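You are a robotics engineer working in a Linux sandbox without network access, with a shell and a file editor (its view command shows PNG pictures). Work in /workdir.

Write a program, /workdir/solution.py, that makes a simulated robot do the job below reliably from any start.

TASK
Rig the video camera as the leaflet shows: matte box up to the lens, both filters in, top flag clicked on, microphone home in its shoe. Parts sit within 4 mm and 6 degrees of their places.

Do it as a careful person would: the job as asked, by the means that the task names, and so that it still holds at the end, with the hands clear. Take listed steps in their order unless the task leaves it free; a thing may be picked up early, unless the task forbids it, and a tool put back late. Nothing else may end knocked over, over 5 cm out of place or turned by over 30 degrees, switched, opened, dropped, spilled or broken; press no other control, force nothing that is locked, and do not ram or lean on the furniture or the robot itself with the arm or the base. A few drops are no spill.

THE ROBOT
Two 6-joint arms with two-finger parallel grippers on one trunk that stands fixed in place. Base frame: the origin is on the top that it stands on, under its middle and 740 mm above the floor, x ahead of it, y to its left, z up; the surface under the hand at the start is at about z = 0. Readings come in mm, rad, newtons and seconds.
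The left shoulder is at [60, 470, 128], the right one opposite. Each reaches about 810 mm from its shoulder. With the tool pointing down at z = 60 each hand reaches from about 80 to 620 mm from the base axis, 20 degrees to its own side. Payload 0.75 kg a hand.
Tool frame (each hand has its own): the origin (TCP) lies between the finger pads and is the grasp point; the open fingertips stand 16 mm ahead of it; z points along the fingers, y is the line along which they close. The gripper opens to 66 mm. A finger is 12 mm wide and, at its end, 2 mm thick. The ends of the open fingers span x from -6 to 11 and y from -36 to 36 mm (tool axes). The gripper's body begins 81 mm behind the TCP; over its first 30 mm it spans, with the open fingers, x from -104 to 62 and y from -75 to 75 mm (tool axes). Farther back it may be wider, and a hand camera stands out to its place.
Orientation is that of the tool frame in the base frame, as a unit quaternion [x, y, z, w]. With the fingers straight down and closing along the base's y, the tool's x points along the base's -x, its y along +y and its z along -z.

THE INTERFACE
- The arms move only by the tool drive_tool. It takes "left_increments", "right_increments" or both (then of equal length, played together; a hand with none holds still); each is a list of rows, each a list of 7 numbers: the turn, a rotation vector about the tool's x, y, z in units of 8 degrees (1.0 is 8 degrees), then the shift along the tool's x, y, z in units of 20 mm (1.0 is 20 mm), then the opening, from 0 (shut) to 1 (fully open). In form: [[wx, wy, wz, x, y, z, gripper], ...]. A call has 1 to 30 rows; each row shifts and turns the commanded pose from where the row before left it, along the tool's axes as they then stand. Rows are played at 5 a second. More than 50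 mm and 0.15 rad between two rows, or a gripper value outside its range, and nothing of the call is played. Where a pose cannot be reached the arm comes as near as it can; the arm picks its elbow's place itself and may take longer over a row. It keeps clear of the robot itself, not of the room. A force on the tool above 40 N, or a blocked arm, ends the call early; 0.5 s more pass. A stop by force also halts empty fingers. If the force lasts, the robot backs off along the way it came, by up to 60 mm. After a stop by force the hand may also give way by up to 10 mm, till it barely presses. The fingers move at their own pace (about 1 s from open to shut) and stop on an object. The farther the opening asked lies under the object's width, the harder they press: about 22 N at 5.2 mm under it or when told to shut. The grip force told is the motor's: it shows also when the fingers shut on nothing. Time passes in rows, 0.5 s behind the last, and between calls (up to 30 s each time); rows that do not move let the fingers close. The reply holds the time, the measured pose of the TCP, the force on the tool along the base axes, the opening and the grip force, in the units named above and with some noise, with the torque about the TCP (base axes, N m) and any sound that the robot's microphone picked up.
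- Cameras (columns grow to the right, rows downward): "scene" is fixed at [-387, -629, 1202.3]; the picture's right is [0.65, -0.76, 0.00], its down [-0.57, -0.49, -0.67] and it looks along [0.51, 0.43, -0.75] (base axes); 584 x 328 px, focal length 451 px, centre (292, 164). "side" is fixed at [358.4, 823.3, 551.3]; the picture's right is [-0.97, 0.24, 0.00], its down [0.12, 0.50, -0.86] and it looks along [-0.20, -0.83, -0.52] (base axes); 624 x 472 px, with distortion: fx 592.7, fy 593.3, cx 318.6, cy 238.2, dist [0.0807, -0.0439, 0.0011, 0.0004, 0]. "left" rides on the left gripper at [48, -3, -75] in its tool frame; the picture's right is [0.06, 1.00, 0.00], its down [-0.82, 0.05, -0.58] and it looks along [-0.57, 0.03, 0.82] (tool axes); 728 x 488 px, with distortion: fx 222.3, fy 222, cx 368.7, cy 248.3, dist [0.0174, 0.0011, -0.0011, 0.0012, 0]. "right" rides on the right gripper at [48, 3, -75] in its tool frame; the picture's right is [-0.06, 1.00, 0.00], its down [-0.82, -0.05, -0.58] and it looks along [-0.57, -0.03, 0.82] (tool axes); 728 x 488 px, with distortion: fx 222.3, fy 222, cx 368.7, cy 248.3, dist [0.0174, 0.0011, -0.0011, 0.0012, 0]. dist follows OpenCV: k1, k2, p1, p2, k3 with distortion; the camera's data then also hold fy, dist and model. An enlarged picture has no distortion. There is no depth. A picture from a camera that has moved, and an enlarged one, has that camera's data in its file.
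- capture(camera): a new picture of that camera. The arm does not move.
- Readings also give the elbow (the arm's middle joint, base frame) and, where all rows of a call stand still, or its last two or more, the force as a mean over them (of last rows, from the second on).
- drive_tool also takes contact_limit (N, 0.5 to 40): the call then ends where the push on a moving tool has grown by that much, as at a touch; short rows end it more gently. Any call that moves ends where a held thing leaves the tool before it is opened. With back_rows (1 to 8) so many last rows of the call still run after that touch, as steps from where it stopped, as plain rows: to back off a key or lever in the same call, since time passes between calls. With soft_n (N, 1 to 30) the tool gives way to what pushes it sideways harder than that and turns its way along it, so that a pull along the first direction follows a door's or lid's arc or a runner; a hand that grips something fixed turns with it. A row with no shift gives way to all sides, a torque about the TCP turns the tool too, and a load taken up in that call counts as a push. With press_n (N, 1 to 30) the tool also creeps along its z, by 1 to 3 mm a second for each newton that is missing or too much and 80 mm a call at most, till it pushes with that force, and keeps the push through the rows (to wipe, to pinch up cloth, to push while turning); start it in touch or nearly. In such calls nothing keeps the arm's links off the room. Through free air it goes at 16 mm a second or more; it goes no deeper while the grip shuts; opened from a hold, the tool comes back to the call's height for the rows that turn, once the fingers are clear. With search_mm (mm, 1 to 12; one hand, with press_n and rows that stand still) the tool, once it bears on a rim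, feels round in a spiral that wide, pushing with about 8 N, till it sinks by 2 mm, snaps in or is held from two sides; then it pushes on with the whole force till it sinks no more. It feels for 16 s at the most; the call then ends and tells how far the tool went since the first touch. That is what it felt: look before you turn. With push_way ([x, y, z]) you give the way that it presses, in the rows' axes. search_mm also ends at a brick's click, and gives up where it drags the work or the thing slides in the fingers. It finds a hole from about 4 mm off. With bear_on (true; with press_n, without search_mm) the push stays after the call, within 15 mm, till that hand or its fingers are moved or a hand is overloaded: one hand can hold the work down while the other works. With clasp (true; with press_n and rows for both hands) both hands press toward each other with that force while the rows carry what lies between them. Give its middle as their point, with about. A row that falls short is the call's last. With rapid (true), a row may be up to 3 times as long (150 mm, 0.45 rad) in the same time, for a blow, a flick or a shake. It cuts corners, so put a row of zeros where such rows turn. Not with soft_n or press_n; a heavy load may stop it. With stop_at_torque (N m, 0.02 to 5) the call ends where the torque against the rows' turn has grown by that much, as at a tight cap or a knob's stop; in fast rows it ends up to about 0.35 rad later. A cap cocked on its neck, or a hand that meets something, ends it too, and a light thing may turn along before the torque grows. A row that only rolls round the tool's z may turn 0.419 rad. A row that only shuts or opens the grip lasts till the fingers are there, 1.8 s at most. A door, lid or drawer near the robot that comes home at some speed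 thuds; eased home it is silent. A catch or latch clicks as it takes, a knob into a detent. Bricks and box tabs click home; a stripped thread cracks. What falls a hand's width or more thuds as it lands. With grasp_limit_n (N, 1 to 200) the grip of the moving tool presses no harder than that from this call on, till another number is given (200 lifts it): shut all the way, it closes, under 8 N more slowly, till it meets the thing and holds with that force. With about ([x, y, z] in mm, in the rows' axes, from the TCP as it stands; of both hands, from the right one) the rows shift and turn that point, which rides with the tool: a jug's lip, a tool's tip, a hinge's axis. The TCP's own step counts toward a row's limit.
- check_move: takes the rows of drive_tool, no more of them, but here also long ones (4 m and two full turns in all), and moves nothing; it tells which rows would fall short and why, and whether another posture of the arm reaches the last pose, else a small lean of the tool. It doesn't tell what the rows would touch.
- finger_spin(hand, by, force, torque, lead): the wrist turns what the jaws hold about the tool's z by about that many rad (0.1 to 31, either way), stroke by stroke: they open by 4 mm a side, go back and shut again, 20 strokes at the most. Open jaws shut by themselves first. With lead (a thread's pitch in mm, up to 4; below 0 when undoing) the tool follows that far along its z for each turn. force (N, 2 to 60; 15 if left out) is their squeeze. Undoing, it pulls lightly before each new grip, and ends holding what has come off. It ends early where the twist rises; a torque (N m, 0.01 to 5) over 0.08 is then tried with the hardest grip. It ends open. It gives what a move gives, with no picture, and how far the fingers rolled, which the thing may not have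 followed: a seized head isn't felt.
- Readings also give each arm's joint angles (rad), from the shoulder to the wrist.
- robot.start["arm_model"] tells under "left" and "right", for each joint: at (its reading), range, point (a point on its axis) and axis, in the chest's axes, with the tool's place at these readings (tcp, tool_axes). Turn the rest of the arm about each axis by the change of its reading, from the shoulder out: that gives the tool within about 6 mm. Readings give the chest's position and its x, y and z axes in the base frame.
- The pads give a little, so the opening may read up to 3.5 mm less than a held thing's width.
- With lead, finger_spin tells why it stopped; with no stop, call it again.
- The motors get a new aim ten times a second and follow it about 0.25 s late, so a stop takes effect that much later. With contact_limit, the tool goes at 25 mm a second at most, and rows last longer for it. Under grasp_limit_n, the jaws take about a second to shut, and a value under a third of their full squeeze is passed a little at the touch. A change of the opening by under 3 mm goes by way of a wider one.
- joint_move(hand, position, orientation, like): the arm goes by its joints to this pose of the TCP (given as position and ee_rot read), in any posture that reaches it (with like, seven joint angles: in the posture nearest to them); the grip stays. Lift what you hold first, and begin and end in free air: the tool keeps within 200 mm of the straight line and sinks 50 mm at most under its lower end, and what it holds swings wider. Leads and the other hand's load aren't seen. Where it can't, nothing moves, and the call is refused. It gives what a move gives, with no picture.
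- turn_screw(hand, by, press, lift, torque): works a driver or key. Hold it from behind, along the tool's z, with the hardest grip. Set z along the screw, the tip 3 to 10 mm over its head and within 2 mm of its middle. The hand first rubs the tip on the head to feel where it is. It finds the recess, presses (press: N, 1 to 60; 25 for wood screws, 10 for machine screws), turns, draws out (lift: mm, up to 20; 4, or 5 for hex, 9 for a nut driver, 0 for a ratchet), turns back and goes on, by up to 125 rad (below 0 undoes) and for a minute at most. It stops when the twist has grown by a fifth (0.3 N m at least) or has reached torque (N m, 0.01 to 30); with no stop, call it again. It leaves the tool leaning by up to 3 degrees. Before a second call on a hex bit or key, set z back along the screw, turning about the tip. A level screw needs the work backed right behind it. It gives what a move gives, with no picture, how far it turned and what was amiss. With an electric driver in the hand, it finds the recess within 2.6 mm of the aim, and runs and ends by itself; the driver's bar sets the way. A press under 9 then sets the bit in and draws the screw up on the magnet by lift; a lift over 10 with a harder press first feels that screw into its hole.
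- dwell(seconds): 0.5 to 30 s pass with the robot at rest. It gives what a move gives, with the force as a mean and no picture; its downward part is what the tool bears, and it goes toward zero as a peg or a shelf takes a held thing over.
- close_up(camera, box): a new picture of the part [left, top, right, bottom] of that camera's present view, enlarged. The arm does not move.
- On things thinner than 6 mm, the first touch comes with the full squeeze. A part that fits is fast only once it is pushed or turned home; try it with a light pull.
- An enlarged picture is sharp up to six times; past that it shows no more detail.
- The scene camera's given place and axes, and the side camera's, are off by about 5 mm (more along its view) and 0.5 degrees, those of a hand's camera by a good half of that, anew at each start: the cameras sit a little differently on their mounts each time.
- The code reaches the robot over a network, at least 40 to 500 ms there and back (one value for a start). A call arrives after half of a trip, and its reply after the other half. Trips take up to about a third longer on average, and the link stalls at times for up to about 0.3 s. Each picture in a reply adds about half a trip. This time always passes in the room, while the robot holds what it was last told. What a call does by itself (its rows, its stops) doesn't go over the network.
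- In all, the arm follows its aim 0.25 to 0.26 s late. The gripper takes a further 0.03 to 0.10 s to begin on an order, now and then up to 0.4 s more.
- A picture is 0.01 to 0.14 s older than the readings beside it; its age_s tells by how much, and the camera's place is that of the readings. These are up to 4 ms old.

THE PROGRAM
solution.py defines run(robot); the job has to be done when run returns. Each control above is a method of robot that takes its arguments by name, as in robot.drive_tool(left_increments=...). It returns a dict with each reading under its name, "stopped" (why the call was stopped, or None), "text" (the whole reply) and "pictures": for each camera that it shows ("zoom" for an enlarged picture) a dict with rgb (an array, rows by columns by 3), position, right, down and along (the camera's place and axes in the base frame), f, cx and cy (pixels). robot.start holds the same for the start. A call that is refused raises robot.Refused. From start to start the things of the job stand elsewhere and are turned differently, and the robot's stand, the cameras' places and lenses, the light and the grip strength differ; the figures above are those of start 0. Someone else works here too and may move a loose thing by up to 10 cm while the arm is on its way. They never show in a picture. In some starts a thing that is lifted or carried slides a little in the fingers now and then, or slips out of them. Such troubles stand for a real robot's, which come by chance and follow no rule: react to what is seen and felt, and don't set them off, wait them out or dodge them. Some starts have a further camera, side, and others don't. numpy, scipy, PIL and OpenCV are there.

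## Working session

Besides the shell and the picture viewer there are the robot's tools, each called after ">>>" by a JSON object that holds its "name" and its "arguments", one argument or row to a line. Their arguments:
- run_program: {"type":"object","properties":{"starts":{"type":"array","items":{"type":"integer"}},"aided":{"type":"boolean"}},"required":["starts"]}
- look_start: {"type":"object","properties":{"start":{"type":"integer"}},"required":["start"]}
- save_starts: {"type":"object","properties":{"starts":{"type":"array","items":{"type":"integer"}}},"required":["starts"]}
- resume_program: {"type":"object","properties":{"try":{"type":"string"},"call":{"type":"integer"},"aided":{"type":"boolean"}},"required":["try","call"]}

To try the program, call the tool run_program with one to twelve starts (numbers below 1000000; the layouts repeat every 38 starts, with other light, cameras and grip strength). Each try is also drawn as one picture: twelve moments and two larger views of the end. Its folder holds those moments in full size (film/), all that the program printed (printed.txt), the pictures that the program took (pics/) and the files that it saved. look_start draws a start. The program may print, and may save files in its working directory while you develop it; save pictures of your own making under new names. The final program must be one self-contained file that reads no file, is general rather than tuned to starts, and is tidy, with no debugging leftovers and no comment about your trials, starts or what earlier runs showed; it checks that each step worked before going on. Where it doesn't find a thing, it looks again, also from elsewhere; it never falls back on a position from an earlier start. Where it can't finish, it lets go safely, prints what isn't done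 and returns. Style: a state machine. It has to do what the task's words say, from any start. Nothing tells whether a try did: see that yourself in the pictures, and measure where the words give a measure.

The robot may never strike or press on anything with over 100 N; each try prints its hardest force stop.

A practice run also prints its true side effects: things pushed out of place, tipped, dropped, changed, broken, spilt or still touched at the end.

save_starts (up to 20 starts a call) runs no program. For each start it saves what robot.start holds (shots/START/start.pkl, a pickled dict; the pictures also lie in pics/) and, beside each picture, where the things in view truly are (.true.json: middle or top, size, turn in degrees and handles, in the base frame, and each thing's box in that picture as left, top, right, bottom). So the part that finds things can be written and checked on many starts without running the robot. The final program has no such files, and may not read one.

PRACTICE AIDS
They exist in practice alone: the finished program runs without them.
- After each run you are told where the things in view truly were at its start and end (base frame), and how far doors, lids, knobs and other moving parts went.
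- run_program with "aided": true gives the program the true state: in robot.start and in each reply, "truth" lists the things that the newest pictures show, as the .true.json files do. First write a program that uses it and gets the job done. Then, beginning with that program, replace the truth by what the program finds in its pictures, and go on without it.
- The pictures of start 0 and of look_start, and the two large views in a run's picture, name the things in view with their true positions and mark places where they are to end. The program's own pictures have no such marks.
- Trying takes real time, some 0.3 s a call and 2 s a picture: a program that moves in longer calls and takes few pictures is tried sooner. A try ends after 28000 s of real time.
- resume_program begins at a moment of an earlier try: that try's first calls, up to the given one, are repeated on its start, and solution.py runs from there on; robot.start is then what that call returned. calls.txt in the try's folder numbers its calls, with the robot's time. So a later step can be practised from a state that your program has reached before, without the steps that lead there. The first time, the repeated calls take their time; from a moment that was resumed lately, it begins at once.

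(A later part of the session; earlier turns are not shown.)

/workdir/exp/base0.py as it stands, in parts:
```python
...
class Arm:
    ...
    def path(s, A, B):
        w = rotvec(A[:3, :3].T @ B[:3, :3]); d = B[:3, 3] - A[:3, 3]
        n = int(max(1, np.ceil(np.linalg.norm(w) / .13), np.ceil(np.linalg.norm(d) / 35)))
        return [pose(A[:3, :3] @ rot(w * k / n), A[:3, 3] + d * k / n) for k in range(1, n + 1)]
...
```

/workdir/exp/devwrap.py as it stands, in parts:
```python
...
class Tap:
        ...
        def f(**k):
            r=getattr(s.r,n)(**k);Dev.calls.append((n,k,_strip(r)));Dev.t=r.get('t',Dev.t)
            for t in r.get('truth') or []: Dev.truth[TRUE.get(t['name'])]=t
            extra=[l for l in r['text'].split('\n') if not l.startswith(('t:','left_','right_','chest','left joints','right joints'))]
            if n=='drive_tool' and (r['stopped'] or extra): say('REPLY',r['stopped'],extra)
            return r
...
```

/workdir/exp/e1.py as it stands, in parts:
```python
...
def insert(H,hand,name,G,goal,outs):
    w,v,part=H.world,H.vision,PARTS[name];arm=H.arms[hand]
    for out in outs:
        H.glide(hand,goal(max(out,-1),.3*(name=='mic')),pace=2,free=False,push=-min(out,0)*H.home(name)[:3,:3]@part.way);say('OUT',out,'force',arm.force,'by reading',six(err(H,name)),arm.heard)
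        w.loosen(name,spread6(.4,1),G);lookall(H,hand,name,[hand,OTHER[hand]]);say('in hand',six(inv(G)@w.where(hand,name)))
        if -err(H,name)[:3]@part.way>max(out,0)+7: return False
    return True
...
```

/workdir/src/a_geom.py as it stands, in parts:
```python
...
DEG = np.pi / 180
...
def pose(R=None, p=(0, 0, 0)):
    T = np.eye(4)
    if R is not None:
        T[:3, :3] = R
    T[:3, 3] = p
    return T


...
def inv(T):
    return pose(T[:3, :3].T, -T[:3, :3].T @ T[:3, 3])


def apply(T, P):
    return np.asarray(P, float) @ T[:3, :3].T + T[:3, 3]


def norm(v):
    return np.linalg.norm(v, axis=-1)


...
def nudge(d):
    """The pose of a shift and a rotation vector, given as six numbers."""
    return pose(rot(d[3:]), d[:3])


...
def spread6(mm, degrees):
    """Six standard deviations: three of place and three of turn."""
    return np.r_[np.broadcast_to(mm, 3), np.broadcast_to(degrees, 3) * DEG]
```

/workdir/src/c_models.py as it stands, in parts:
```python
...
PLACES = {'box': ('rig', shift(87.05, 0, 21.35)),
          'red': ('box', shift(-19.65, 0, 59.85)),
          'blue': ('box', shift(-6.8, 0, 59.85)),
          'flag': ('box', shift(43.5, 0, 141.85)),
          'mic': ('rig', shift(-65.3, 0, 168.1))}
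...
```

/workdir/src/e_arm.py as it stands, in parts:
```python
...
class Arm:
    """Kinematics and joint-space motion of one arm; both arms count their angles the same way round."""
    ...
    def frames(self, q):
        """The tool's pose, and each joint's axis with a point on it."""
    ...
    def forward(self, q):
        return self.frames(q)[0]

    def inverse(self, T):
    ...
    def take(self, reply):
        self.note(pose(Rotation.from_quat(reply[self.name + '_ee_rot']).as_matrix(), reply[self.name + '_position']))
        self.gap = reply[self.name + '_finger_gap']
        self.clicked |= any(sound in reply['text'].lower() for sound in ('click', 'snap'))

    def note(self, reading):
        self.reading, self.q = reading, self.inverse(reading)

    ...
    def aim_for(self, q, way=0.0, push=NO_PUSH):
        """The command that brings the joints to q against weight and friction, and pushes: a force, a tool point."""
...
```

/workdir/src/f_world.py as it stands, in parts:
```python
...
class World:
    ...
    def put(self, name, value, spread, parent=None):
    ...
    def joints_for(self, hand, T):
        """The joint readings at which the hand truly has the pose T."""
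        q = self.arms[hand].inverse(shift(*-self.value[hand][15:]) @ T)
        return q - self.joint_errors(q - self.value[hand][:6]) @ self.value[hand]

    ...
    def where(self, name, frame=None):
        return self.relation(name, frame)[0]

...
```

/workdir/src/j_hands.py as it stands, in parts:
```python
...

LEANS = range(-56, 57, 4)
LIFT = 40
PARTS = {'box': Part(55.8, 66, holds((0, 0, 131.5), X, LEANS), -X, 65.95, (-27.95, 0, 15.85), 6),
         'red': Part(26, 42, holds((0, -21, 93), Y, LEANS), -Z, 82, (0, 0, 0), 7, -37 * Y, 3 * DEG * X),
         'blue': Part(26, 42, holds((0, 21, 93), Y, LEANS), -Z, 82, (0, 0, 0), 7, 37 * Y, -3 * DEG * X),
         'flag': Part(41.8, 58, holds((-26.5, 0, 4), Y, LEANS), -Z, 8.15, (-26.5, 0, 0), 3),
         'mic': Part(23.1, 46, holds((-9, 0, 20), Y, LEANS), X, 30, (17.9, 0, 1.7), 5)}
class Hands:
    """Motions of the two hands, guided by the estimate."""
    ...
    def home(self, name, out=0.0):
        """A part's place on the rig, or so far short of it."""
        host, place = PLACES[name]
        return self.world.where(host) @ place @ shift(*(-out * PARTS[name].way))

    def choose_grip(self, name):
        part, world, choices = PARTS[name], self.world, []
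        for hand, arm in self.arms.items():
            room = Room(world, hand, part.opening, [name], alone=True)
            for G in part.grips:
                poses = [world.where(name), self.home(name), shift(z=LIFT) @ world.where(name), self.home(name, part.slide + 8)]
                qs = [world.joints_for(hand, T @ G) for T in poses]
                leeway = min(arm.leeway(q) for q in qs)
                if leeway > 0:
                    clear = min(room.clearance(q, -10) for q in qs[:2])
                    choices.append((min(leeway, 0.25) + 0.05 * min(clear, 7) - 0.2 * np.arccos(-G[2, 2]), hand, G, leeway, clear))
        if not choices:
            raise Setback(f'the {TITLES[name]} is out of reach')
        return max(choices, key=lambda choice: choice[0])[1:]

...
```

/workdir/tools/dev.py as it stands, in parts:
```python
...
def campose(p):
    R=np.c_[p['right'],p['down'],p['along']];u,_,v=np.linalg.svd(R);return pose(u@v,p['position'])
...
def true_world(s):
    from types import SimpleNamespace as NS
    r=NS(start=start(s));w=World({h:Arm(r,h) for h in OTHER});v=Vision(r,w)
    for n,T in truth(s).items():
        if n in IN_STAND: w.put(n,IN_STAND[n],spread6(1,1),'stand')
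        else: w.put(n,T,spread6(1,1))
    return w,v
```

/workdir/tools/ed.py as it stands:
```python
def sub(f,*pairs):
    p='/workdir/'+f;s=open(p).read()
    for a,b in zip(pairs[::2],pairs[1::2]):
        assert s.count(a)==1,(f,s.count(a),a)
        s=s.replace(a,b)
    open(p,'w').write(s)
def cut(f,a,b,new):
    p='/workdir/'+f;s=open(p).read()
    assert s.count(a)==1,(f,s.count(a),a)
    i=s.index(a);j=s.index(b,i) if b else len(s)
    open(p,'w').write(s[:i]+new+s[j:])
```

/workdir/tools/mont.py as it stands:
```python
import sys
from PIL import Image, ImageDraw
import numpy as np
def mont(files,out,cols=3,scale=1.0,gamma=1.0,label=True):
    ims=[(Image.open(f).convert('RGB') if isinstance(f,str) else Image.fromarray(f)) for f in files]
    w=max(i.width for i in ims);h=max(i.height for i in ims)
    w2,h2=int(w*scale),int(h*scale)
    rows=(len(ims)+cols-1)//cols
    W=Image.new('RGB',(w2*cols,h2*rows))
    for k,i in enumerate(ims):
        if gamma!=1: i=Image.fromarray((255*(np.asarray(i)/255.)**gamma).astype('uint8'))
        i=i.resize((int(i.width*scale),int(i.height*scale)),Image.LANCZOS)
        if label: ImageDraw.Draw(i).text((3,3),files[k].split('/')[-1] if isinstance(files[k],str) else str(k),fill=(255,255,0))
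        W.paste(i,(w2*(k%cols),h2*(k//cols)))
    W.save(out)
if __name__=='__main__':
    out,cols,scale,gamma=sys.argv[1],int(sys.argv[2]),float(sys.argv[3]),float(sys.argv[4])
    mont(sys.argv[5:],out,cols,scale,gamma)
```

```bash
cd /workdir; sed -n "215,275p" runs/014_start30/log.txt | cut -c1-175 | sed 's/ err.*->/ err->/'
```

```text
[163 314s]   fit left red q0.86 n452 s1 (1.0 0.0 0.1 | -0.0 -1.4 -0.2) 
[163 314s]   fit left box q0.83 n292 s1 (0.1 0.2 -0.4 | -0.4 -0.0 -0.1) 
[164 314s]   fit right box q0.69 n600 s0 (0.0 0.2 -0.0 | -0.1 0.1 0.1) 
[164 314s]   fit right red q0.90 n318 s0 (-0.1 -0.0 -0.1 | 0.2 0.2 0.1) 
[164 314s]  err-> (0.5 -2.6 88.5 | 3.3 -1.4 -0.1) box (-0.3 -0.3 -0.3 | 0.0 -0.1 -0.1)
[166 317s]   fit left red q0.86 n456 s0 (-0.1 0.0 0.1 | -0.0 -0.0 -0.1) 
[166 317s]   fit left box q0.82 n248 s0 (-0.1 0.3 -0.1 | 0.0 -0.0 -0.0) 
[167 317s]   fit right box q0.67 n600 s0 (0.1 -0.1 0.1 | -0.1 0.1 -0.0) 
[167 317s]   fit right red q0.92 n295 s0 (0.1 -0.0 -0.0 | 0.1 0.1 0.1) 
[167 317s]  err-> (-4.1 -3.6 90.1 | 3.0 -0.4 -0.1) box (-0.4 -0.3 -0.3 | -0.0 -0.1 -0.1)
[172 328s]  trim (-4.1 -3.3 5.8 | 0.0 -0.4 -0.1) (-0.8 -2.4 0.1 | -0.0 -0.3 0.1) (0.6 -0.6 -3.3 | 0.2 -0.4 0.5) (0.6 0.2 -3.6 | 0.3 -0.4 0.4) (-0.2 0.6 -3.4 | 0.4 -0.1 0.4) (0
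[175 337s]   fit left red q0.86 n456 s0 (-0.1 -0.0 0.0 | -0.1 0.1 -0.0) 
[175 337s]   fit left box q0.83 n198 s0 (-0.1 0.1 -0.2 | 0.0 -0.0 0.0) 
[176 337s]   fit right box q0.68 n600 s0 (0.3 0.1 0.1 | 0.0 0.0 -0.0) 
[176 337s]   fit right red q0.89 n327 s2 (0.3 -0.0 0.2 | -0.3 -0.5 0.2) 
[176 337s]  err-> (-2.5 -5.4 82.3 | 2.6 -0.0 -0.2) box (-0.2 -0.3 -0.3 | 0.0 -0.1 -0.1)
[176 337s] PROBE 0 0 -0.33
[178 340s]   fit left red q0.86 n456 s0 (-0.1 -0.0 0.1 | 0.0 -0.0 -0.0) 
[178 340s]   fit left box q0.81 n262 s0 (0.1 -0.1 0.0 | -0.0 -0.0 -0.0) 
[179 340s]   fit right box q0.70 n600 s0 (0.1 -0.0 0.0 | 0.1 0.0 0.1) 
[179 340s]   fit right red q0.88 n324 s0 (-0.1 -0.1 -0.2 | 0.2 0.1 0.1) 
[179 340s]  err-> (-1.3 -3.5 85.8 | 2.9 -0.2 -0.1) box (-0.3 -0.3 -0.3 | 0.0 -0.1 -0.1)
[184 350s]  trim (-1.3 -3.4 1.2 | -0.1 -0.2 -0.1) (-0.5 -1.9 -3.0 | -0.1 0.1 -0.0) (0.2 -2.1 -2.7 | -0.1 -0.2 0.2) (-0.2 -0.1 -3.6 | 0.2 -0.1 0.2) (-1.6 -0.6 -2.6 | 0.2 -0.2 0
[188 361s]   fit left red q0.83 n431 s3 (1.9 0.0 0.2 | 0.1 -2.6 0.0) 
[188 361s]   fit left box q0.87 n221 s0 (-0.0 -0.0 -0.1 | -0.0 0.1 0.1) 
[189 361s]   fit right box q0.68 n600 s0 (0.0 -0.1 0.2 | -0.1 -0.0 -0.1) 
[189 361s]   fit right red q0.84 n285 s1 (0.2 -0.0 0.3 | -0.1 -0.2 0.5) 
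[189 361s]  err-> (-0.4 -0.3 79.0 | 3.1 -2.1 0.2) box (-0.2 -0.3 -0.3 | 0.0 -0.0 -0.1)
[189 361s] PROBE 1 1 2.98
[193 374s]   fit left red q0.81 n455 s4 (2.0 0.1 0.2 | 0.1 -2.8 0.0) 
[193 374s]   fit left box q0.83 n251 s0 (-0.1 -0.2 -0.3 | -0.0 0.1 -0.0) 
[194 374s]   fit right box q0.68 n600 s0 (0.2 0.1 0.1 | 0.0 0.0 0.1) 
[194 374s]   fit right red q0.84 n286 s0 (0.0 0.1 0.0 | -0.0 0.1 0.1) 
[194 374s]  err-> (0.5 0.1 79.5 | 3.1 -2.6 0.2) box (-0.2 -0.3 -0.3 | 0.0 -0.0 -0.0)
[194 374s] PROBE 2 1 2.50
[196 378s]   fit left red q0.84 n485 s0 (0.3 -0.1 0.0 | -0.1 -0.4 -0.1) 
[196 378s]   fit left box q0.88 n158 s0 (-0.4 0.3 -0.6 | 0.0 -0.1 -0.1) 
[197 378s]   fit right box q0.69 n600 s0 (0.4 -0.0 0.1 | 0.0 0.1 -0.0) 
[197 378s]   fit right red q0.90 n324 s0 (-0.0 -0.1 0.1 | 0.1 -0.0 0.0) 
[197 378s]  err-> (-5.1 -3.3 82.1 | 3.1 -0.9 -0.2) box (-0.2 -0.3 -0.4 | -0.0 -0.1 -0.1)
[202 388s]  trim (-5.1 -3.3 0.3 | 0.1 -0.9 -0.1) (0.2 -0.2 -1.5 | 0.5 -1.7 0.3) (-0.6 -0.1 -3.0 | 0.6 -1.8 0.3) (-1.0 0.1 1.0 | 0.5 -2.0 0.4) (-1.3 0.2 2.8 | 0.7 -2.1 0.4) (-1
[206 399s]   fit left red q0.79 n419 s11 (3.8 0.2 0.3 | 0.3 -4.8 0.1) 
[206 399s]   fit left box q0.78 n233 s5 (1.7 0.1 0.5 | -0.0 -1.2 -0.0) 
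[207 399s]   fit right box q0.70 n600 s4 (1.7 -0.2 0.5 | 0.0 -0.1 -0.1) 
[207 399s]   fit right red q0.84 n309 s1 (0.2 -0.1 0.8 | 0.1 -0.1 -0.2) 
[207 399s]  err-> (0.0 0.1 71.7 | 3.5 -3.3 0.2) box (2.8 -0.3 -0.2 | -0.0 -1.2 -0.2)
[207 399s] PROBE 3 2 10.25
[209 403s]   fit left red q0.79 n399 s37 (7.8 -0.7 -0.2 | -0.5 -8.9 -0.6) 
[209 403s]   fit left box q0.79 n254 s55 (-3.0 -3.2 6.1 | 0.0 -1.6 -0.8) 
[210 403s]   fit right box q0.45 n600 s42 (-3.6 -1.3 3.6 | -0.6 0.6 0.2) 
[210 403s]   fit right red q0.89 n254 s40 (3.9 -1.7 -0.4 | -0.1 -0.8 -0.8) 
[210 403s]  err-> (1.0 -1.1 67.9 | 2.7 -7.0 0.1) box (-0.1 -0.5 0.5 | 0.0 -2.4 -0.3)
[212 409s]   fit left red q0.81 n410 s54 (9.9 -1.7 0.8 | -1.7 -9.9 -3.0) 
[212 409s]   fit left box q0.36 n137 s31 (1.6 -4.8 -5.3 | -0.2 1.2 -1.2) 
[213 409s]   fit right box q0.19 n600 s14 (-2.8 -1.9 0.3 | -0.5 -1.2 -0.6) 
[213 409s]   fit right red q0.60 n267 s5 (2.5 -0.6 -0.2 | -0.1 -0.5 -0.1) 
[213 409s]  err-> (-6.8 -13.1 80.3 | 1.8 -12.9 -3.9) box (-0.2 -0.5 0.6 | 0.0 -2.4 -0.3)
[218 421s]  trim (-6.8 -13.3 -3.6 | -1.2 -13.0 -3.5) (5.8 -8.3 -11.0 | 2.1 -13.3 -0.2) (1.8 -7.8 -7.2 | 2.1 -12.8 -0.1) (4.5 -8.1 -10.3 | 2.2 -13.2 -0.3) (5.9 -7.8 -12.0 | 2.4
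[219 428s] REPLY stopped in row 29 (left hand): the held thing left the tool; the commanded pose is now the measured one ['stopped in row 29 (left hand): the held thing left t
[222 438s]   fit left red q0.20 n349 s4 (0.8 -0.8 0.4 | 0.5 0.4 -1.8) 
[223 438s]   fit right box q0.17 n600 s6 (-4.5 -0.6 0.1 | 0.1 -0.2 -0.3) 
```

```bash
cd /workdir; cat tools/jl.py; grep -n "REPLY" runs/014_start30/log.txt | cut -c1-200;  grep -n "joint_move" runs/014_start30/calls.txt | cut -c1-100
```

```text
import sys;sys.path.insert(0,'/workdir/tools')
from dev import *
from types import SimpleNamespace as NS
def load(d,h):
    S,calls,fits=pickle.load(open(glob.glob('/workdir/runs/'+d)[0]+'/log.pkl','rb'))[:3]
    arm=Arm(NS(start=S),h);aim=arm.reading;M=inv(arm.reading)@campose(S['pictures'][h]);out=[]
    for i,(n,k,r) in enumerate(calls):
        if n=='drive_tool' and h+'_increments' in k:
            q0=arm.q;A=[]
            for row in k[h+'_increments']:
                aim=aim@nudge(np.r_[np.array(row[3:6])*20,np.array(row[:3])*8*DEG]);A.append(arm.inverse(aim))
            arm.take(r);out.append(NS(i=i+1,q0=q0,A=np.array(A),q=arm.q,qr=arm.q,t=r['t'],f=arm.force,k=k,r=r))
            if r['stopped']: aim=arm.reading
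        elif k.get('camera')==h and out:
            arm.note(campose(list(r['pictures'].values())[0])@inv(M));out[-1].q=arm.q
    return arm,out
if __name__=='__main__':
    arm,out=load(sys.argv[1],sys.argv[2]);f=lambda v:' '.join(f'{x*1e3:6.1f}' for x in v[:5])
    for m in out:
        if abs(m.q-m.q0).max()<.15: print(f'{m.i:3d} moved',f(m.q-m.q0),'| aim-q',f(m.A[-2]-m.q),'| rest-q',f(m.A[-1]-m.q))
273:[219 428s] REPLY stopped in row 29 (left hand): the held thing left the tool; the commanded pose is now the measured one ['stopped in row 29 (left hand): the held thing left the tool; the commande
1:1 2.3 s joint_move
3:3 6.9 s joint_move
240:240 472.0 s joint_move
```

```bash
cd /workdir; cat > tools/jl.py <<'E'
import sys;sys.path.insert(0,'/workdir/tools')
from dev import *
from types import SimpleNamespace as NS
def load(d,h):
    S,calls,fits=pickle.load(open(glob.glob('/workdir/runs/'+d)[0]+'/log.pkl','rb'))[:3]
    arm=Arm(NS(start=S),h);aim=arm.reading;M=inv(arm.reading)@campose(S['pictures'][h]);out=[]
    for i,(n,k,r) in enumerate(calls):
        if n=='joint_move' and k['hand']==h: aim=pose(Rotation.from_quat(k['orientation']).as_matrix(),k['position']);arm.take(r)
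        if n=='drive_tool' and h+'_increments' in k:
            q0=arm.q;A=[]
            for row in k[h+'_increments']:
                aim=aim@nudge(np.r_[np.array(row[3:6])*20,np.array(row[:3])*8*DEG]);A.append(arm.inverse(aim))
            arm.take(r);out.append(NS(i=i+1,q0=q0,A=np.array(A),q=arm.q,qr=arm.q,t=r['t'],k=k,r=r))
            if r['stopped']: aim=arm.reading
        elif k.get('camera')==h and out:
            arm.note(campose(list(r['pictures'].values())[0])@inv(M));out[-1].q=arm.q
    return arm,out
if __name__=='__main__':
    arm,out=load(sys.argv[1],sys.argv[2]);f=lambda v:''.join(f'{x*1e3:5.0f}' for x in v)
    for m in out:
        if int(sys.argv[3])<=m.i<=int(sys.argv[4]): print(f'{m.i:3d} n{len(m.A):2d} mv',f(m.q-m.q0),'|aim',f(m.A[-2]-arm.aim_for(m.q)) if len(m.A)>1 else '','|rest',f(m.A[-1]-arm.aim_for(m.q)))
    print(m.q)
E
python3 tools/jl.py 014_start30 left 120 184; python3 - <<'E'
import sys;sys.path.insert(0,'/workdir/tools')
from jl import *
arm,out=load('014_start30','left')
print([m.q for m in out if m.i==165])
E
```

```text
125 n30 mv  1454  462-1000-2305  390 3788 |aim     5   20  -15   -4   -0    2 |rest     5   20  -15   -4   -0    2
127 n14 mv     8   36   87  -27  -99   82 |aim     2   17   -5    2   -3   -8 |rest    -2    8  -12    4   -0  -12
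129 n13 mv    -1   27   36  -13  -55   36 |aim    -6   17   -2   -1   -3   -7 |rest    -1    8   -7    1   -1  -10
131 n 5 mv    -2    4   -6   -1   -1   -2 |aim     2   15   -7    1    0   -1 |rest     2    4   -1    1    0   -1
132 n 5 mv     3   -3    6   -3    1    6 |aim    -2    6   -8    3   -1  -10 |rest    -2    6   -8    3   -1  -10
134 n20 mv     0  -46  -65   25   92  -67 |aim     0   -4  -21    3   10  -11 |rest     0    6  -15    1    7   -9
136 n19 mv  -745  200 -767  474   65-1274 |aim    -2   25  -28    1    5   -9 |rest    -2   25  -28    1    5   -9
142 n15 mv    -3  -14   77   -2  -60    4 |aim    -3   28  -19    3    9    0 |rest     1   16  -25    3   12   -2
145 n 5 mv    -0   10  -11   11   -1   -3 |aim     1   11   -5   -6    0   -1 |rest     1   -1    1   -8    0   -1
146 n 5 mv    -0   -1    1   -3    1   -0 |aim     1    3  -12   -7    8   -3 |rest     1    3   -6   -7    5   -3
147 n 5 mv    -4    0    6    1   -2   -2 |aim    -2    2  -17   -5   10   -1 |rest     2    2  -11   -5    6   -1
148 n 6 mv     1   -2    0   -1    3    1 |aim     6    4  -20   -2    9   -4 |rest     1    4  -13   -2    4   -4
149 n 5 mv     0   -0   -1   -6    1   -3 |aim     6    3  -18    2    2   -0 |rest     2    3  -11    2    2   -0
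150 n 7 mv     1   -1   16    3  -19    5 |aim     8    4   -6   -9    6    7 |rest     4    4  -14   -9   11    5
151 n26 mv     1  -11   16   -3    1    4 |aim     7   28  -36   -5   15   -1 |rest     3   18  -28   -4   10    1
154 n 7 mv    -1   26  -53    7   49   -7 |aim    -3   26  -27   -4   12   -4 |rest     1   14  -19   -5    7   -2
155 n29 mv    -1   -1    7    2   -2   -0 |aim     6   29  -32   -6   15   -4 |rest     2   18  -24   -7   10   -1
158 n 9 mv    -6   58 -117   14   99  -18 |aim     0   26  -27  -10   13    2 |rest     5   15  -19  -11    8    5
159 n28 mv     2   -4   22   -6   -7    5 |aim     7   33  -46   -4   21   -3 |rest     3   22  -39   -4   16   -1
162 n12 mv    -7   43 -126   10   96  -11 |aim    -1   32  -44   -3   23   -2 |rest     4   20  -36   -3   18    0
165 n 7 mv     0   16  -41    2   44   -4 |aim     9   47  -55   -3   21   -3 |rest     5   35  -47   -4   16   -1
168 n 7 mv     1   11    1    0  -11   -1 |aim     9   27  -36   -4   14   -2 |rest     5   15  -28   -4   14   -2
169 n 5 mv     1   -3   17    4  -17   -3 |aim    10   23  -39   -8   20   -0 |rest     5   11  -30   -8   20   -0
170 n 6 mv    -0    0   -0    2   -1    2 |aim     3    5  -28   -6   17    6 |rest     3    5  -19   -6   12    4
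171 n 6 mv    -0    4   -9    3    9   -1 |aim     3    1  -22   -8   11   -1 |rest     3    1  -13   -7    6   -1
172 n 6 mv    -0   -6    2    1   -3    1 |aim     3   11  -33   -9   20   -3 |rest     3   11  -23   -8   14   -3
173 n 7 mv     1    3  -10  -11   13    3 |aim    10   30  -32   -6   15    4 |rest     5   18  -22   -5    8    1
174 n30 mv    -3   -8   22   -2   -8   -1 |aim    13   41  -52   -1   23   -0 |rest     9   29  -42   -2   17    3
177 n 8 mv     2   13  -35    0   17    1 |aim    10   36  -52    2   26    2 |rest     5   23  -42    0   20   -1
180 n 6 mv     1    7    1    3   -4   -0 |aim    12   19  -33   -8   10   -1 |rest     7    6  -23   -8   10   -1
181 n 6 mv     0   -7   14   -1  -12   -2 |aim    11   13  -46   -4   27    1 |rest     6   13  -36   -4   20    1
182 n 5 mv     1   -1    4    4   -3    2 |aim     3    6  -39   -1   22   -4 |rest     3    6  -28   -2   15   -4
183 n 6 mv    -1  -12   19    1   -9   -1 |aim     5   18  -57   -6   31   -0 |rest     5   18  -46   -6   24   -0
184 n 5 mv     0    2  -14    1   15    0 |aim     4   23  -36   -5   12   -2 |rest     4   10  -24   -5    4   -2
[-0.89  0.12  1.67 -0.99  0.96  1.42]
[array([-1.3 ,  0.55,  0.64, -0.1 ,  1.54,  0.31])]
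```

```bash
cd /workdir; python3 - <<'E'
import sys;sys.path.insert(0,'/workdir/tools')
from jl import *
for run,rng in (('014_start30',(136,184)),('014_start19',(100,150))):
  arm,out=load(run,'left');print(arm.crook,arm.upper,arm.fore,arm.tool)
  for m in out:
    if rng[0]<=m.i<=rng[1]:
        a=m.A[-1]-(arm.aim_for(m.q)-m.q)
        W=lambda q:arm.frames(q)[2][3]-arm.shoulder
        N=lambda q:apply(arm.forward(q),(0,0,100))
        print(m.i,'reach aim %.1f is %.1f'%(norm(W(a)),norm(W(m.q))),'wrist',W(a)-W(m.q),'nose',N(a)-N(m.q),m.r['left_wrist_force'],m.r['left_joint angles'][2])
E
```

```text
0.19594323986309414 305.88432454115724 299.9870163857096 199.7445618784151
136 reach aim 576.7 is 574.1 wrist [ 0.94 -5.84 -3.75] nose [ 0.93 -5.3  -4.06] [-3.5, 13.8, -7.9] 0.0
142 reach aim 568.9 is 566.3 wrist [ 1.44 -3.23 -0.5 ] nose [ 2.05 -2.24 -1.07] [-0.2, -1.5, 0.3] 0.0
145 reach aim 567.4 is 567.5 wrist [ 0.25  0.18 -0.03] nose [-1.8  -0.15  0.1 ] [4.0, -9.8, 4.0] 0.0
146 reach aim 568.0 is 567.4 wrist [ 0.56 -0.53  0.21] nose [-1.37 -0.52  0.14] [3.8, -9.6, 3.0] 0.0
147 reach aim 567.9 is 566.7 wrist [1.04 0.38 2.27] nose [ 0.23 -0.63  2.83] [3.5, -12.8, 5.6] 0.0
148 reach aim 568.1 is 566.7 wrist [ 0.73 -0.07  2.08] nose [ 0.7  -1.44  2.88] [1.6, -3.5, -0.2] 0.0
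149 reach aim 568.0 is 566.8 wrist [0.97 0.17 1.85] nose [ 2.31 -1.12  2.64] [2.1, -10.9, 3.6] 0.0
150 reach aim 566.5 is 565.1 wrist [1.91 0.33 2.35] nose [ 0.02 -0.17  2.6 ] [3.5, -15.1, 5.6] 0.0
151 reach aim 566.3 is 563.3 wrist [ 2.29 -3.27 -0.19] nose [ 1.37 -3.56 -0.04] [-1.1, 3.6, -3.8] 0.0
154 reach aim 571.0 is 569.0 wrist [ 1.39 -2.92 -1.31] nose [-0.11 -2.66 -1.48] [-0.9, 4.7, -3.7] 0.0
155 reach aim 570.8 is 568.4 wrist [ 2.01 -3.62 -1.7 ] nose [ 0.03 -3.08 -2.04] [1.9, -5.0, 2.4] 0.0
158 reach aim 581.3 is 579.7 wrist [ 2.98 -2.33 -1.69] nose [ 0.15 -2.04 -1.88] [1.8, -8.0, 3.9] 0.0
159 reach aim 581.1 is 577.7 wrist [ 2.22 -3.27  0.47] nose [ 1.26 -3.74  0.68] [-2.4, 9.1, -6.9] 0.0
162 reach aim 590.6 is 588.1 wrist [ 2.48 -2.07  0.61] nose [ 1.89 -1.91  0.52] [1.5, -2.9, -0.4] 0.0
165 reach aim 593.9 is 590.9 wrist [ 4.15 -5.53 -4.2 ] nose [ 3.22 -4.63 -4.6 ] [-4.7, 13.8, -7.9] 0.0
168 reach aim 592.7 is 590.8 wrist [ 2.79 -1.03  0.68] nose [ 2.26 -1.05  0.69] [3.8, -11.6, 6.8] 0.0
169 reach aim 591.7 is 589.7 wrist [2.41 0.43 3.34] nose [ 0.72 -0.04  3.52] [4.9, -15.2, 6.3] 0.0
170 reach aim 591.0 is 589.7 wrist [1.11 0.82 3.11] nose [-0.08 -0.27  3.57] [4.0, -13.7, 5.4] 0.0
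171 reach aim 591.1 is 590.3 wrist [1.16 1.24 2.89] nose [-0.07 -0.77  3.75] [4.9, -17.3, 7.7] 0.0
172 reach aim 591.7 is 590.1 wrist [ 1.73 -0.63  1.16] nose [-0.31 -0.71  1.15] [5.3, -14.4, 6.7] 0.0
173 reach aim 592.2 is 590.8 wrist [ 3.38 -2.59 -2.55] nose [ 2.31 -1.85 -2.88] [1.5, -4.5, 2.7] 0.0
174 reach aim 592.1 is 589.3 wrist [ 5.4  -3.64 -2.4 ] nose [ 5.48 -2.81 -2.75] [-1.6, 2.5, -2.6] 0.0
177 reach aim 594.2 is 591.6 wrist [ 3.34 -2.14  0.27] nose [ 3.96 -1.74  0.1 ] [3.1, -12.1, 6.0] 0.0
180 reach aim 593.0 is 591.6 wrist [3.17 1.35 3.29] nose [ 2.16 -0.96  4.29] [3.7, -11.5, 3.8] 0.0
181 reach aim 593.0 is 590.6 wrist [2.86 0.58 3.88] nose [ 2.73 -0.49  4.35] [2.6, -9.9, 3.2] 0.0
182 reach aim 592.2 is 590.3 wrist [0.94 1.23 4.77] nose [ 1.04 -0.65  5.6 ] [4.2, -18.7, 7.2] 0.0
183 reach aim 592.2 is 589.0 wrist [ 2.42 -0.24  4.3 ] nose [ 1.7  -1.88  5.01] [-0.7, 2.7, -5.2] 0.0
184 reach aim 591.6 is 590.0 wrist [ 2.   -0.22  1.76] nose [ 1.84 -3.19  3.07] [-2.6, 8.2, -8.3] 0.0
0.195722582633458 305.8975482085464 300.02519894168887 199.74531283612137
100 reach aim 515.6 is 515.4 wrist [ 2.85  0.89 -5.24] nose [ 0.82  1.24 -5.09] [-10.5, 2.6, -0.8] 0.0
102 reach aim 502.8 is 504.0 wrist [-0.71 -0.04 -1.87] nose [-3.31  1.02 -2.19] [2.0, 0.2, 0.1] 0.0
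104 reach aim 495.8 is 496.7 wrist [-0.38  0.23 -1.93] nose [-2.16  1.39 -2.49] [2.3, -0.7, 0.5] 0.0
106 reach aim 495.7 is 495.3 wrist [ 0.83 -1.13 -2.36] nose [-0.65 -0.17 -2.82] [-7.3, 2.3, -0.9] 0.0
107 reach aim 495.3 is 496.8 wrist [-0.95  0.72 -1.44] nose [-1.97  1.18 -1.6 ] [-0.9, -0.1, -0.2] 0.0
109 reach aim 509.8 is 510.5 wrist [-1.15  0.57  1.38] nose [-0.72  0.28  1.52] [-4.5, 2.0, -2.3] 0.0
111 reach aim 578.2 is 578.9 wrist [-1.14 -3.64 -5.59] nose [-3.51 -1.26 -7.82] [0.0, 0.5, 1.8] 0.0
117 reach aim 573.2 is 574.1 wrist [-0.32 -1.41 -3.69] nose [-2.42  0.07 -5.11] [-0.3, 2.4, -0.7] 0.0
120 reach aim 573.3 is 573.1 wrist [ 1.04 -2.17 -3.6 ] nose [ 0.49 -0.31 -5.2 ] [-3.4, 6.0, -2.7] 0.0
121 reach aim 573.2 is 573.1 wrist [ 0.09 -0.46 -0.74] nose [ 0.22 -0.22 -0.93] [0.0, -1.3, 0.0] 0.0
122 reach aim 573.2 is 572.8 wrist [ 0.37 -0.8  -0.64] nose [-0.24  0.17 -1.5 ] [-1.7, 0.8, -1.9] 0.0
123 reach aim 572.8 is 572.8 wrist [-0.03 -0.67 -0.98] nose [-0.59  0.68 -2.16] [4.8, -10.3, 5.0] 0.0
124 reach aim 572.9 is 573.1 wrist [-0.16 -0.44 -0.87] nose [ 0.04 -0.6  -0.72] [-2.8, 7.0, -5.7] 0.0
125 reach aim 571.0 is 570.8 wrist [-0.01 -0.48 -0.33] nose [ 0.28  0.08 -0.78] [3.5, -7.2, 2.9] 0.0
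126 reach aim 570.8 is 572.8 wrist [-0.82  1.38 -1.16] nose [-0.76  0.99 -0.84] [2.1, -3.8, 1.5] 0.0
129 reach aim 569.9 is 569.9 wrist [ 0.42 -0.48 -1.  ] nose [-0.38  0.67 -2.02] [6.2, -11.5, 6.7] 0.0
130 reach aim 569.7 is 570.6 wrist [ 0.16  1.3  -0.03] nose [-0.06  1.05  0.16] [-5.8, 10.1, -6.0] 0.0
133 reach aim 582.4 is 584.3 wrist [ 0.45 -0.08 -4.17] nose [-0.27  1.78 -5.71] [-1.7, 1.6, -0.5] 0.0
136 reach aim 573.8 is 575.3 wrist [-0.67  3.    2.08] nose [-0.05  1.5   3.37] [-2.1, 3.9, -4.7] 0.0
139 reach aim 574.9 is 573.6 wrist [-0.13  0.08  2.7 ] nose [ 1.44 -1.07  3.76] [-1.7, 3.6, -4.3] 0.0
140 reach aim 574.6 is 574.5 wrist [ 1.17 -0.88 -2.07] nose [ 0.15 -1.48 -1.65] [-5.3, 11.4, -6.2] 0.0
141 reach aim 574.7 is 574.9 wrist [-0.13  0.02 -0.22] nose [-0.24 -0.48  0.18] [1.0, -1.0, 0.2] 0.0
142 reach aim 575.0 is 575.3 wrist [-0.    0.04 -0.44] nose [-0.46 -0.09 -0.37] [-1.9, 2.6, -2.7] 0.0
143 reach aim 575.4 is 575.3 wrist [ 0.08 -0.35 -0.41] nose [-0.56 -0.28 -0.52] [-2.1, 3.1, -2.8] 0.0
144 reach aim 572.1 is 572.6 wrist [-0.79  0.91  1.11] nose [-0.62  1.15  0.92] [2.0, -3.7, 1.0] 0.0
145 reach aim 571.9 is 573.7 wrist [-1.16  1.26 -0.72] nose [-0.98  1.05 -0.54] [-2.9, 6.2, -3.3] 0.0
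148 reach aim 569.0 is 569.8 wrist [ 0.03  0.66 -0.41] nose [ 0.35  1.65 -1.21] [4.3, -8.6, 3.3] 0.0
149 reach aim 568.8 is 570.2 wrist [-0.12  1.31 -0.66] nose [ 0.06  0.67 -0.12] [-5.3, 10.3, -7.0] 0.0
```

View /workdir/runs/014_start30/film.png

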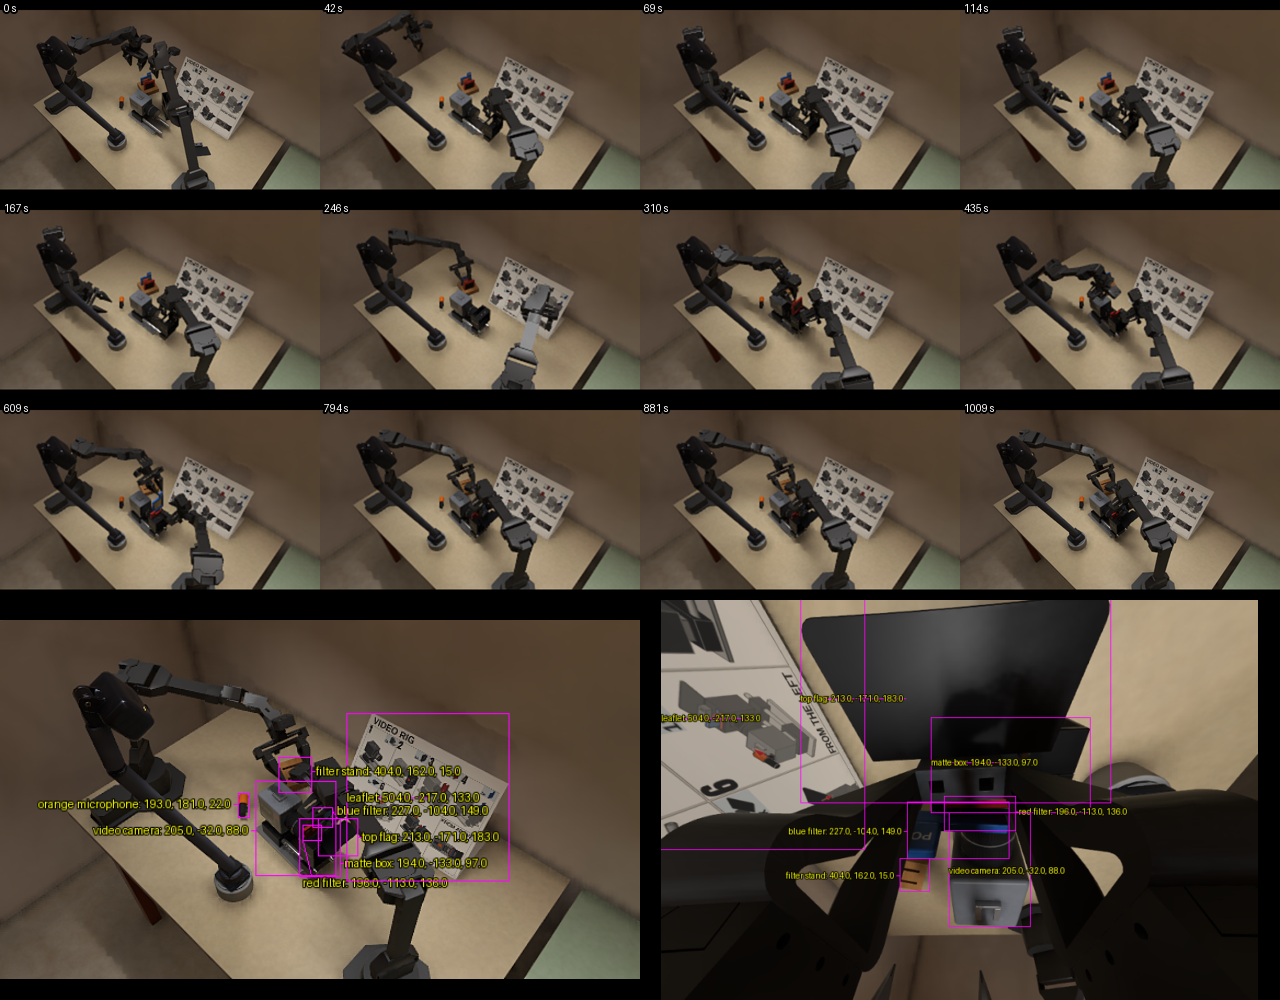

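```bash
cd /workdir; PYTHONPATH=tools python3 - <<'E'
from ed import *
sub('src/j_hands.py',"LEANS = range(-56, 57, 4)","LEANS = range(-68, 69, 4)",
"""                    choices.append((min(leeway, 0.25) + 0.05 * min(clear, 7) - 0.2 * np.arccos(-G[2, 2]), hand, G, leeway, clear))""",
"""                    bend = np.array(qs)[[0, 3], 2] - arm.crook
                    ease = min(leeway, 0.25) + np.minimum(bend, 1.1) @ [0.2, 0.5] - 0.2 * np.arccos(-G[2, 2])
                    choices.append((ease + 0.06 * min(clear, 7), hand, G, leeway, clear))""")
E
cat > tools/grips.py <<'E'
import sys;sys.path.insert(0,'/workdir/tools')
from dev import *
for s in map(int,sys.argv[1:]):
    w,v=true_world(s);H=Hands(w,v);o=[]
    for n in PARTS:
        h,G,lee,cl=H.choose_grip(n);a=w.arms[h]
        b=[w.joints_for(h,T@G)[2]-a.crook for T in (w.where(n),H.home(n,PARTS[n].slide+8))]
        o.append(f'{h[0]} {np.arccos(-G[2,2])/DEG:2.0f} b{b[0]:.1f},{b[1]:.2f} l{lee:.2f} c{cl:2.0f}')
        w.put(n,PLACES[n][1],spread6(1,1),PLACES[n][0])
    print(f'{s:2d}',' | '.join(o))
E
time python3 tools/grips.py $(seq 0 37)
```

```text
 0 r  0 b1.7,1.34 l0.56 c 1 | l 28 b2.0,1.13 l0.66 c 9 | l 32 b1.8,1.12 l0.31 c 0 | r  8 b1.8,1.15 l0.19 c 3 | l  0 b1.7,1.56 l0.34 c13
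 1 r  0 b1.9,1.11 l0.37 c 1 | l 36 b1.3,1.11 l0.49 c 9 | l 40 b0.9,0.96 l0.32 c 0 | r 16 b2.2,1.06 l0.37 c 3 | l  0 b2.3,1.33 l0.55 c13
 2 r  0 b2.0,1.83 l0.67 c 1 | r 40 b0.8,1.78 l0.42 c 7 | r 56 b0.8,1.94 l0.29 c 7 | r  0 b2.2,1.60 l0.25 c 4 | l  8 b2.3,1.09 l0.53 c12
 3 r  0 b2.0,1.75 l0.65 c 1 | l 48 b1.7,0.68 l0.38 c 6 | r 48 b0.8,1.72 l0.35 c 6 | r  0 b2.4,1.48 l0.39 c 4 | l 16 b2.4,1.14 l0.35 c12
 4 r  0 b1.3,1.11 l0.37 c 1 | l 36 b1.7,1.11 l0.49 c 9 | l 40 b1.5,0.96 l0.66 c 0 | r 16 b1.8,1.06 l0.44 c 3 | l  0 b2.1,1.33 l0.55 c13
 5 r  0 b1.4,1.11 l0.37 c 1 | l 36 b2.0,1.11 l0.49 c 9 | l 40 b1.9,0.96 l0.66 c 0 | r 16 b2.3,1.06 l0.39 c 3 | l  0 b2.0,1.36 l0.49 c13
 6 r  0 b1.8,1.11 l0.37 c 1 | l 36 b1.8,1.11 l0.49 c 9 | l 40 b1.6,0.96 l0.44 c 0 | r 16 b2.3,1.02 l0.27 c 3 | l  0 b2.0,1.33 l0.55 c 8
 7 r  0 b1.9,1.11 l0.37 c 1 | l 36 b1.6,1.11 l0.49 c 9 | l 40 b1.6,0.96 l0.66 c 0 | r 16 b2.0,1.06 l0.44 c 3 | l  0 b2.2,1.36 l0.49 c13
 8 r  0 b1.4,1.11 l0.37 c 1 | l 36 b2.2,1.11 l0.49 c 9 | l 40 b2.0,0.96 l0.62 c 0 | r 16 b2.3,1.05 l0.44 c 3 | l  4 b1.5,1.28 l0.48 c10
 9 r  0 b1.1,1.11 l0.37 c 1 | l 36 b1.9,1.11 l0.49 c 9 | l 40 b1.8,0.96 l0.66 c 0 | r 16 b2.2,1.06 l0.44 c 3 | l  0 b2.2,1.33 l0.55 c13
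10 r  0 b2.1,1.75 l0.64 c 1 | l 44 b1.9,0.52 l0.06 c 8 | l 60 b2.2,0.79 l0.18 c-2 | r  0 b2.4,1.48 l0.40 c 4 | l 12 b2.0,1.09 l0.27 c12
11 r  0 b1.5,1.34 l0.56 c 1 | l 28 b1.9,1.13 l0.55 c 9 | l 32 b1.9,1.12 l0.31 c 0 | r  8 b2.4,1.11 l0.37 c 3 | l 12 b2.4,1.70 l0.39 c 7
12 r  0 b2.0,1.75 l0.65 c 1 | r 52 b0.8,1.85 l0.36 c 6 | l 60 b2.4,0.79 l0.33 c-2 | r  0 b2.3,1.48 l0.47 c 4 | l 12 b1.6,1.06 l0.20 c12
13 r  0 b1.7,1.11 l0.37 c 1 | l 36 b1.9,1.11 l0.49 c 9 | l 40 b1.9,0.96 l0.62 c 0 | r 16 b1.8,1.06 l0.44 c 3 | l  0 b1.9,1.33 l0.55 c 9
14 r  0 b1.6,1.44 l0.61 c 1 | l 44 b2.0,1.15 l0.47 c 8 | l 40 b1.9,0.88 l0.58 c 0 | r  4 b1.9,1.16 l0.59 c 4 | l  0 b2.1,1.29 l0.53 c13
15 r  0 b2.0,1.70 l0.67 c 1 | l 44 b1.8,1.01 l0.45 c 8 | l 56 b1.5,1.13 l0.26 c-2 | r  0 b2.3,1.43 l0.26 c 4 | l  0 b2.2,1.18 l0.49 c13
16 r  0 b1.7,1.46 l0.60 c 1 | l 24 b2.3,1.14 l0.52 c 9 | l 24 b2.3,1.05 l0.51 c 1 | r  0 b1.9,1.08 l0.53 c 4 | l  0 b2.5,1.68 l0.28 c13
17 r  0 b2.0,1.70 l0.67 c 1 | l 44 b1.6,1.01 l0.45 c 8 | l 56 b1.5,1.13 l0.26 c-2 | r  0 b2.0,1.44 l0.26 c 4 | l 16 b1.6,1.47 l0.25 c12
18 r  0 b2.1,1.82 l0.65 c 1 | l 44 b1.8,1.12 l0.36 c 8 | r 48 b1.1,1.88 l0.28 c 6 | r 12 b2.4,1.69 l0.40 c 3 | l  0 b2.3,1.30 l0.52 c13
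19 r  0 b1.5,1.46 l0.63 c 1 | l 48 b1.3,0.85 l0.51 c 6 | l 60 b1.0,0.92 l0.41 c-2 | r  0 b2.1,1.20 l0.47 c 4 | l  8 b2.5,1.10 l0.27 c13
20 r  0 b2.0,1.75 l0.65 c 1 | r 48 b0.9,1.80 l0.31 c 6 | r 56 b0.7,1.82 l0.22 c 7 | r  0 b2.2,1.50 l0.45 c 4 | l 24 b1.0,1.32 l0.27 c12
21 r 32 b0.9,1.17 l0.22 c-1 | l 44 b1.8,1.15 l0.47 c 8 | l 40 b1.7,0.88 l0.58 c 0 | r  0 b2.5,1.13 l0.31 c 4 | l  0 b2.2,1.31 l0.32 c13
22 r  0 b0.9,1.11 l0.37 c 1 | l 36 b1.8,1.11 l0.49 c 9 | l 40 b1.8,0.96 l0.62 c 0 | r 16 b2.2,1.06 l0.44 c 3 | l  0 b2.1,1.33 l0.55 c13
23 r  0 b1.3,1.11 l0.25 c 1 | l 36 b1.9,1.11 l0.49 c 9 | l 40 b1.8,0.96 l0.66 c 0 | r 16 b2.3,1.06 l0.44 c 3 | l  0 b2.1,1.33 l0.55 c10
24 r  0 b1.3,1.11 l0.37 c 1 | l 36 b1.2,1.11 l0.49 c 9 | l 40 b0.9,0.96 l0.45 c 0 | r 16 b2.6,1.06 l0.25 c 3 | l  0 b1.1,1.33 l0.48 c13
25 r  0 b1.7,1.08 l0.34 c 1 | l 36 b1.4,1.11 l0.49 c 9 | l 40 b1.2,0.96 l0.64 c 0 | r 16 b2.1,1.02 l0.32 c 3 | l  0 b2.2,1.33 l0.55 c13
26 r  0 b1.0,1.11 l0.37 c 1 | l 36 b2.4,1.11 l0.45 c 9 | l 40 b2.3,0.96 l0.54 c 0 | r 16 b2.5,1.06 l0.26 c 3 | l  0 b1.2,1.36 l0.49 c13
27 r  0 b1.7,1.46 l0.63 c 1 | l 44 b2.1,0.74 l0.20 c 8 | l 60 b2.3,0.91 l0.42 c-2 | r  0 b2.3,1.17 l0.47 c 4 | l  8 b0.7,1.10 l0.28 c13
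28 r  0 b1.7,1.48 l0.64 c 1 | l 48 b1.8,0.85 l0.51 c 6 | l 60 b1.6,0.92 l0.42 c-2 | r  0 b2.4,1.17 l0.38 c 4 | l  8 b2.3,1.10 l0.39 c13
29 r  0 b2.2,1.11 l0.37 c 1 | l 36 b2.4,1.11 l0.44 c 9 | l 40 b2.3,0.96 l0.50 c 0 | r 12 b1.6,0.97 l0.41 c 3 | l  0 b1.2,1.33 l0.55 c13
30 r  0 b1.0,1.69 l0.47 c 1 | l 44 b1.6,1.01 l0.45 c 8 | r 56 b0.6,1.85 l0.21 c 7 | r  0 b2.2,1.41 l0.59 c 4 | l  0 b2.0,1.18 l0.49 c13
31 r  0 b1.4,1.11 l0.37 c 1 | l 36 b1.6,1.11 l0.49 c 9 | l 40 b1.5,0.96 l0.66 c 0 | r  8 b2.6,0.88 l0.26 c 3 | l  0 b2.4,1.33 l0.45 c13
32 r  0 b1.8,1.61 l0.68 c 1 | r 40 b0.7,1.57 l0.32 c 7 | r 52 b0.7,1.68 l0.28 c 7 | r  0 b2.0,1.33 l0.37 c 4 | l  0 b1.9,1.10 l0.27 c13
33 r  0 b1.7,1.11 l0.37 c 1 | l 36 b1.3,1.11 l0.49 c 9 | l 40 b1.0,0.96 l0.48 c 0 | r 16 b2.4,1.06 l0.36 c 3 | l  4 b1.9,1.40 l0.51 c 8
34 r  0 b1.6,1.44 l0.45 c 1 | l 44 b2.2,1.15 l0.47 c 8 | l 40 b2.0,0.88 l0.58 c 0 | r  0 b2.2,1.09 l0.53 c 4 | l  0 b1.4,1.29 l0.53 c13
35 r  0 b1.8,1.44 l0.61 c 1 | l 44 b1.5,1.15 l0.47 c 8 | l 40 b1.3,0.88 l0.58 c 0 | r  0 b1.7,1.09 l0.53 c 4 | l  0 b1.9,1.29 l0.47 c13
36 r  0 b1.7,1.44 l0.51 c 1 | l 44 b1.8,1.15 l0.47 c 8 | l 40 b1.5,0.88 l0.45 c 0 | r  0 b2.5,1.13 l0.31 c 4 | l  0 b2.3,1.29 l0.53 c13
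37 r  0 b1.7,1.11 l0.37 c 1 | l 36 b1.8,1.11 l0.49 c 9 | l 40 b1.5,0.96 l0.43 c 0 | r 16 b2.2,1.06 l0.44 c 3 | l  0 b2.0,1.33 l0.55 c13
real	0m55.781s
user	0m52.341s
sys	0m0.413s
```

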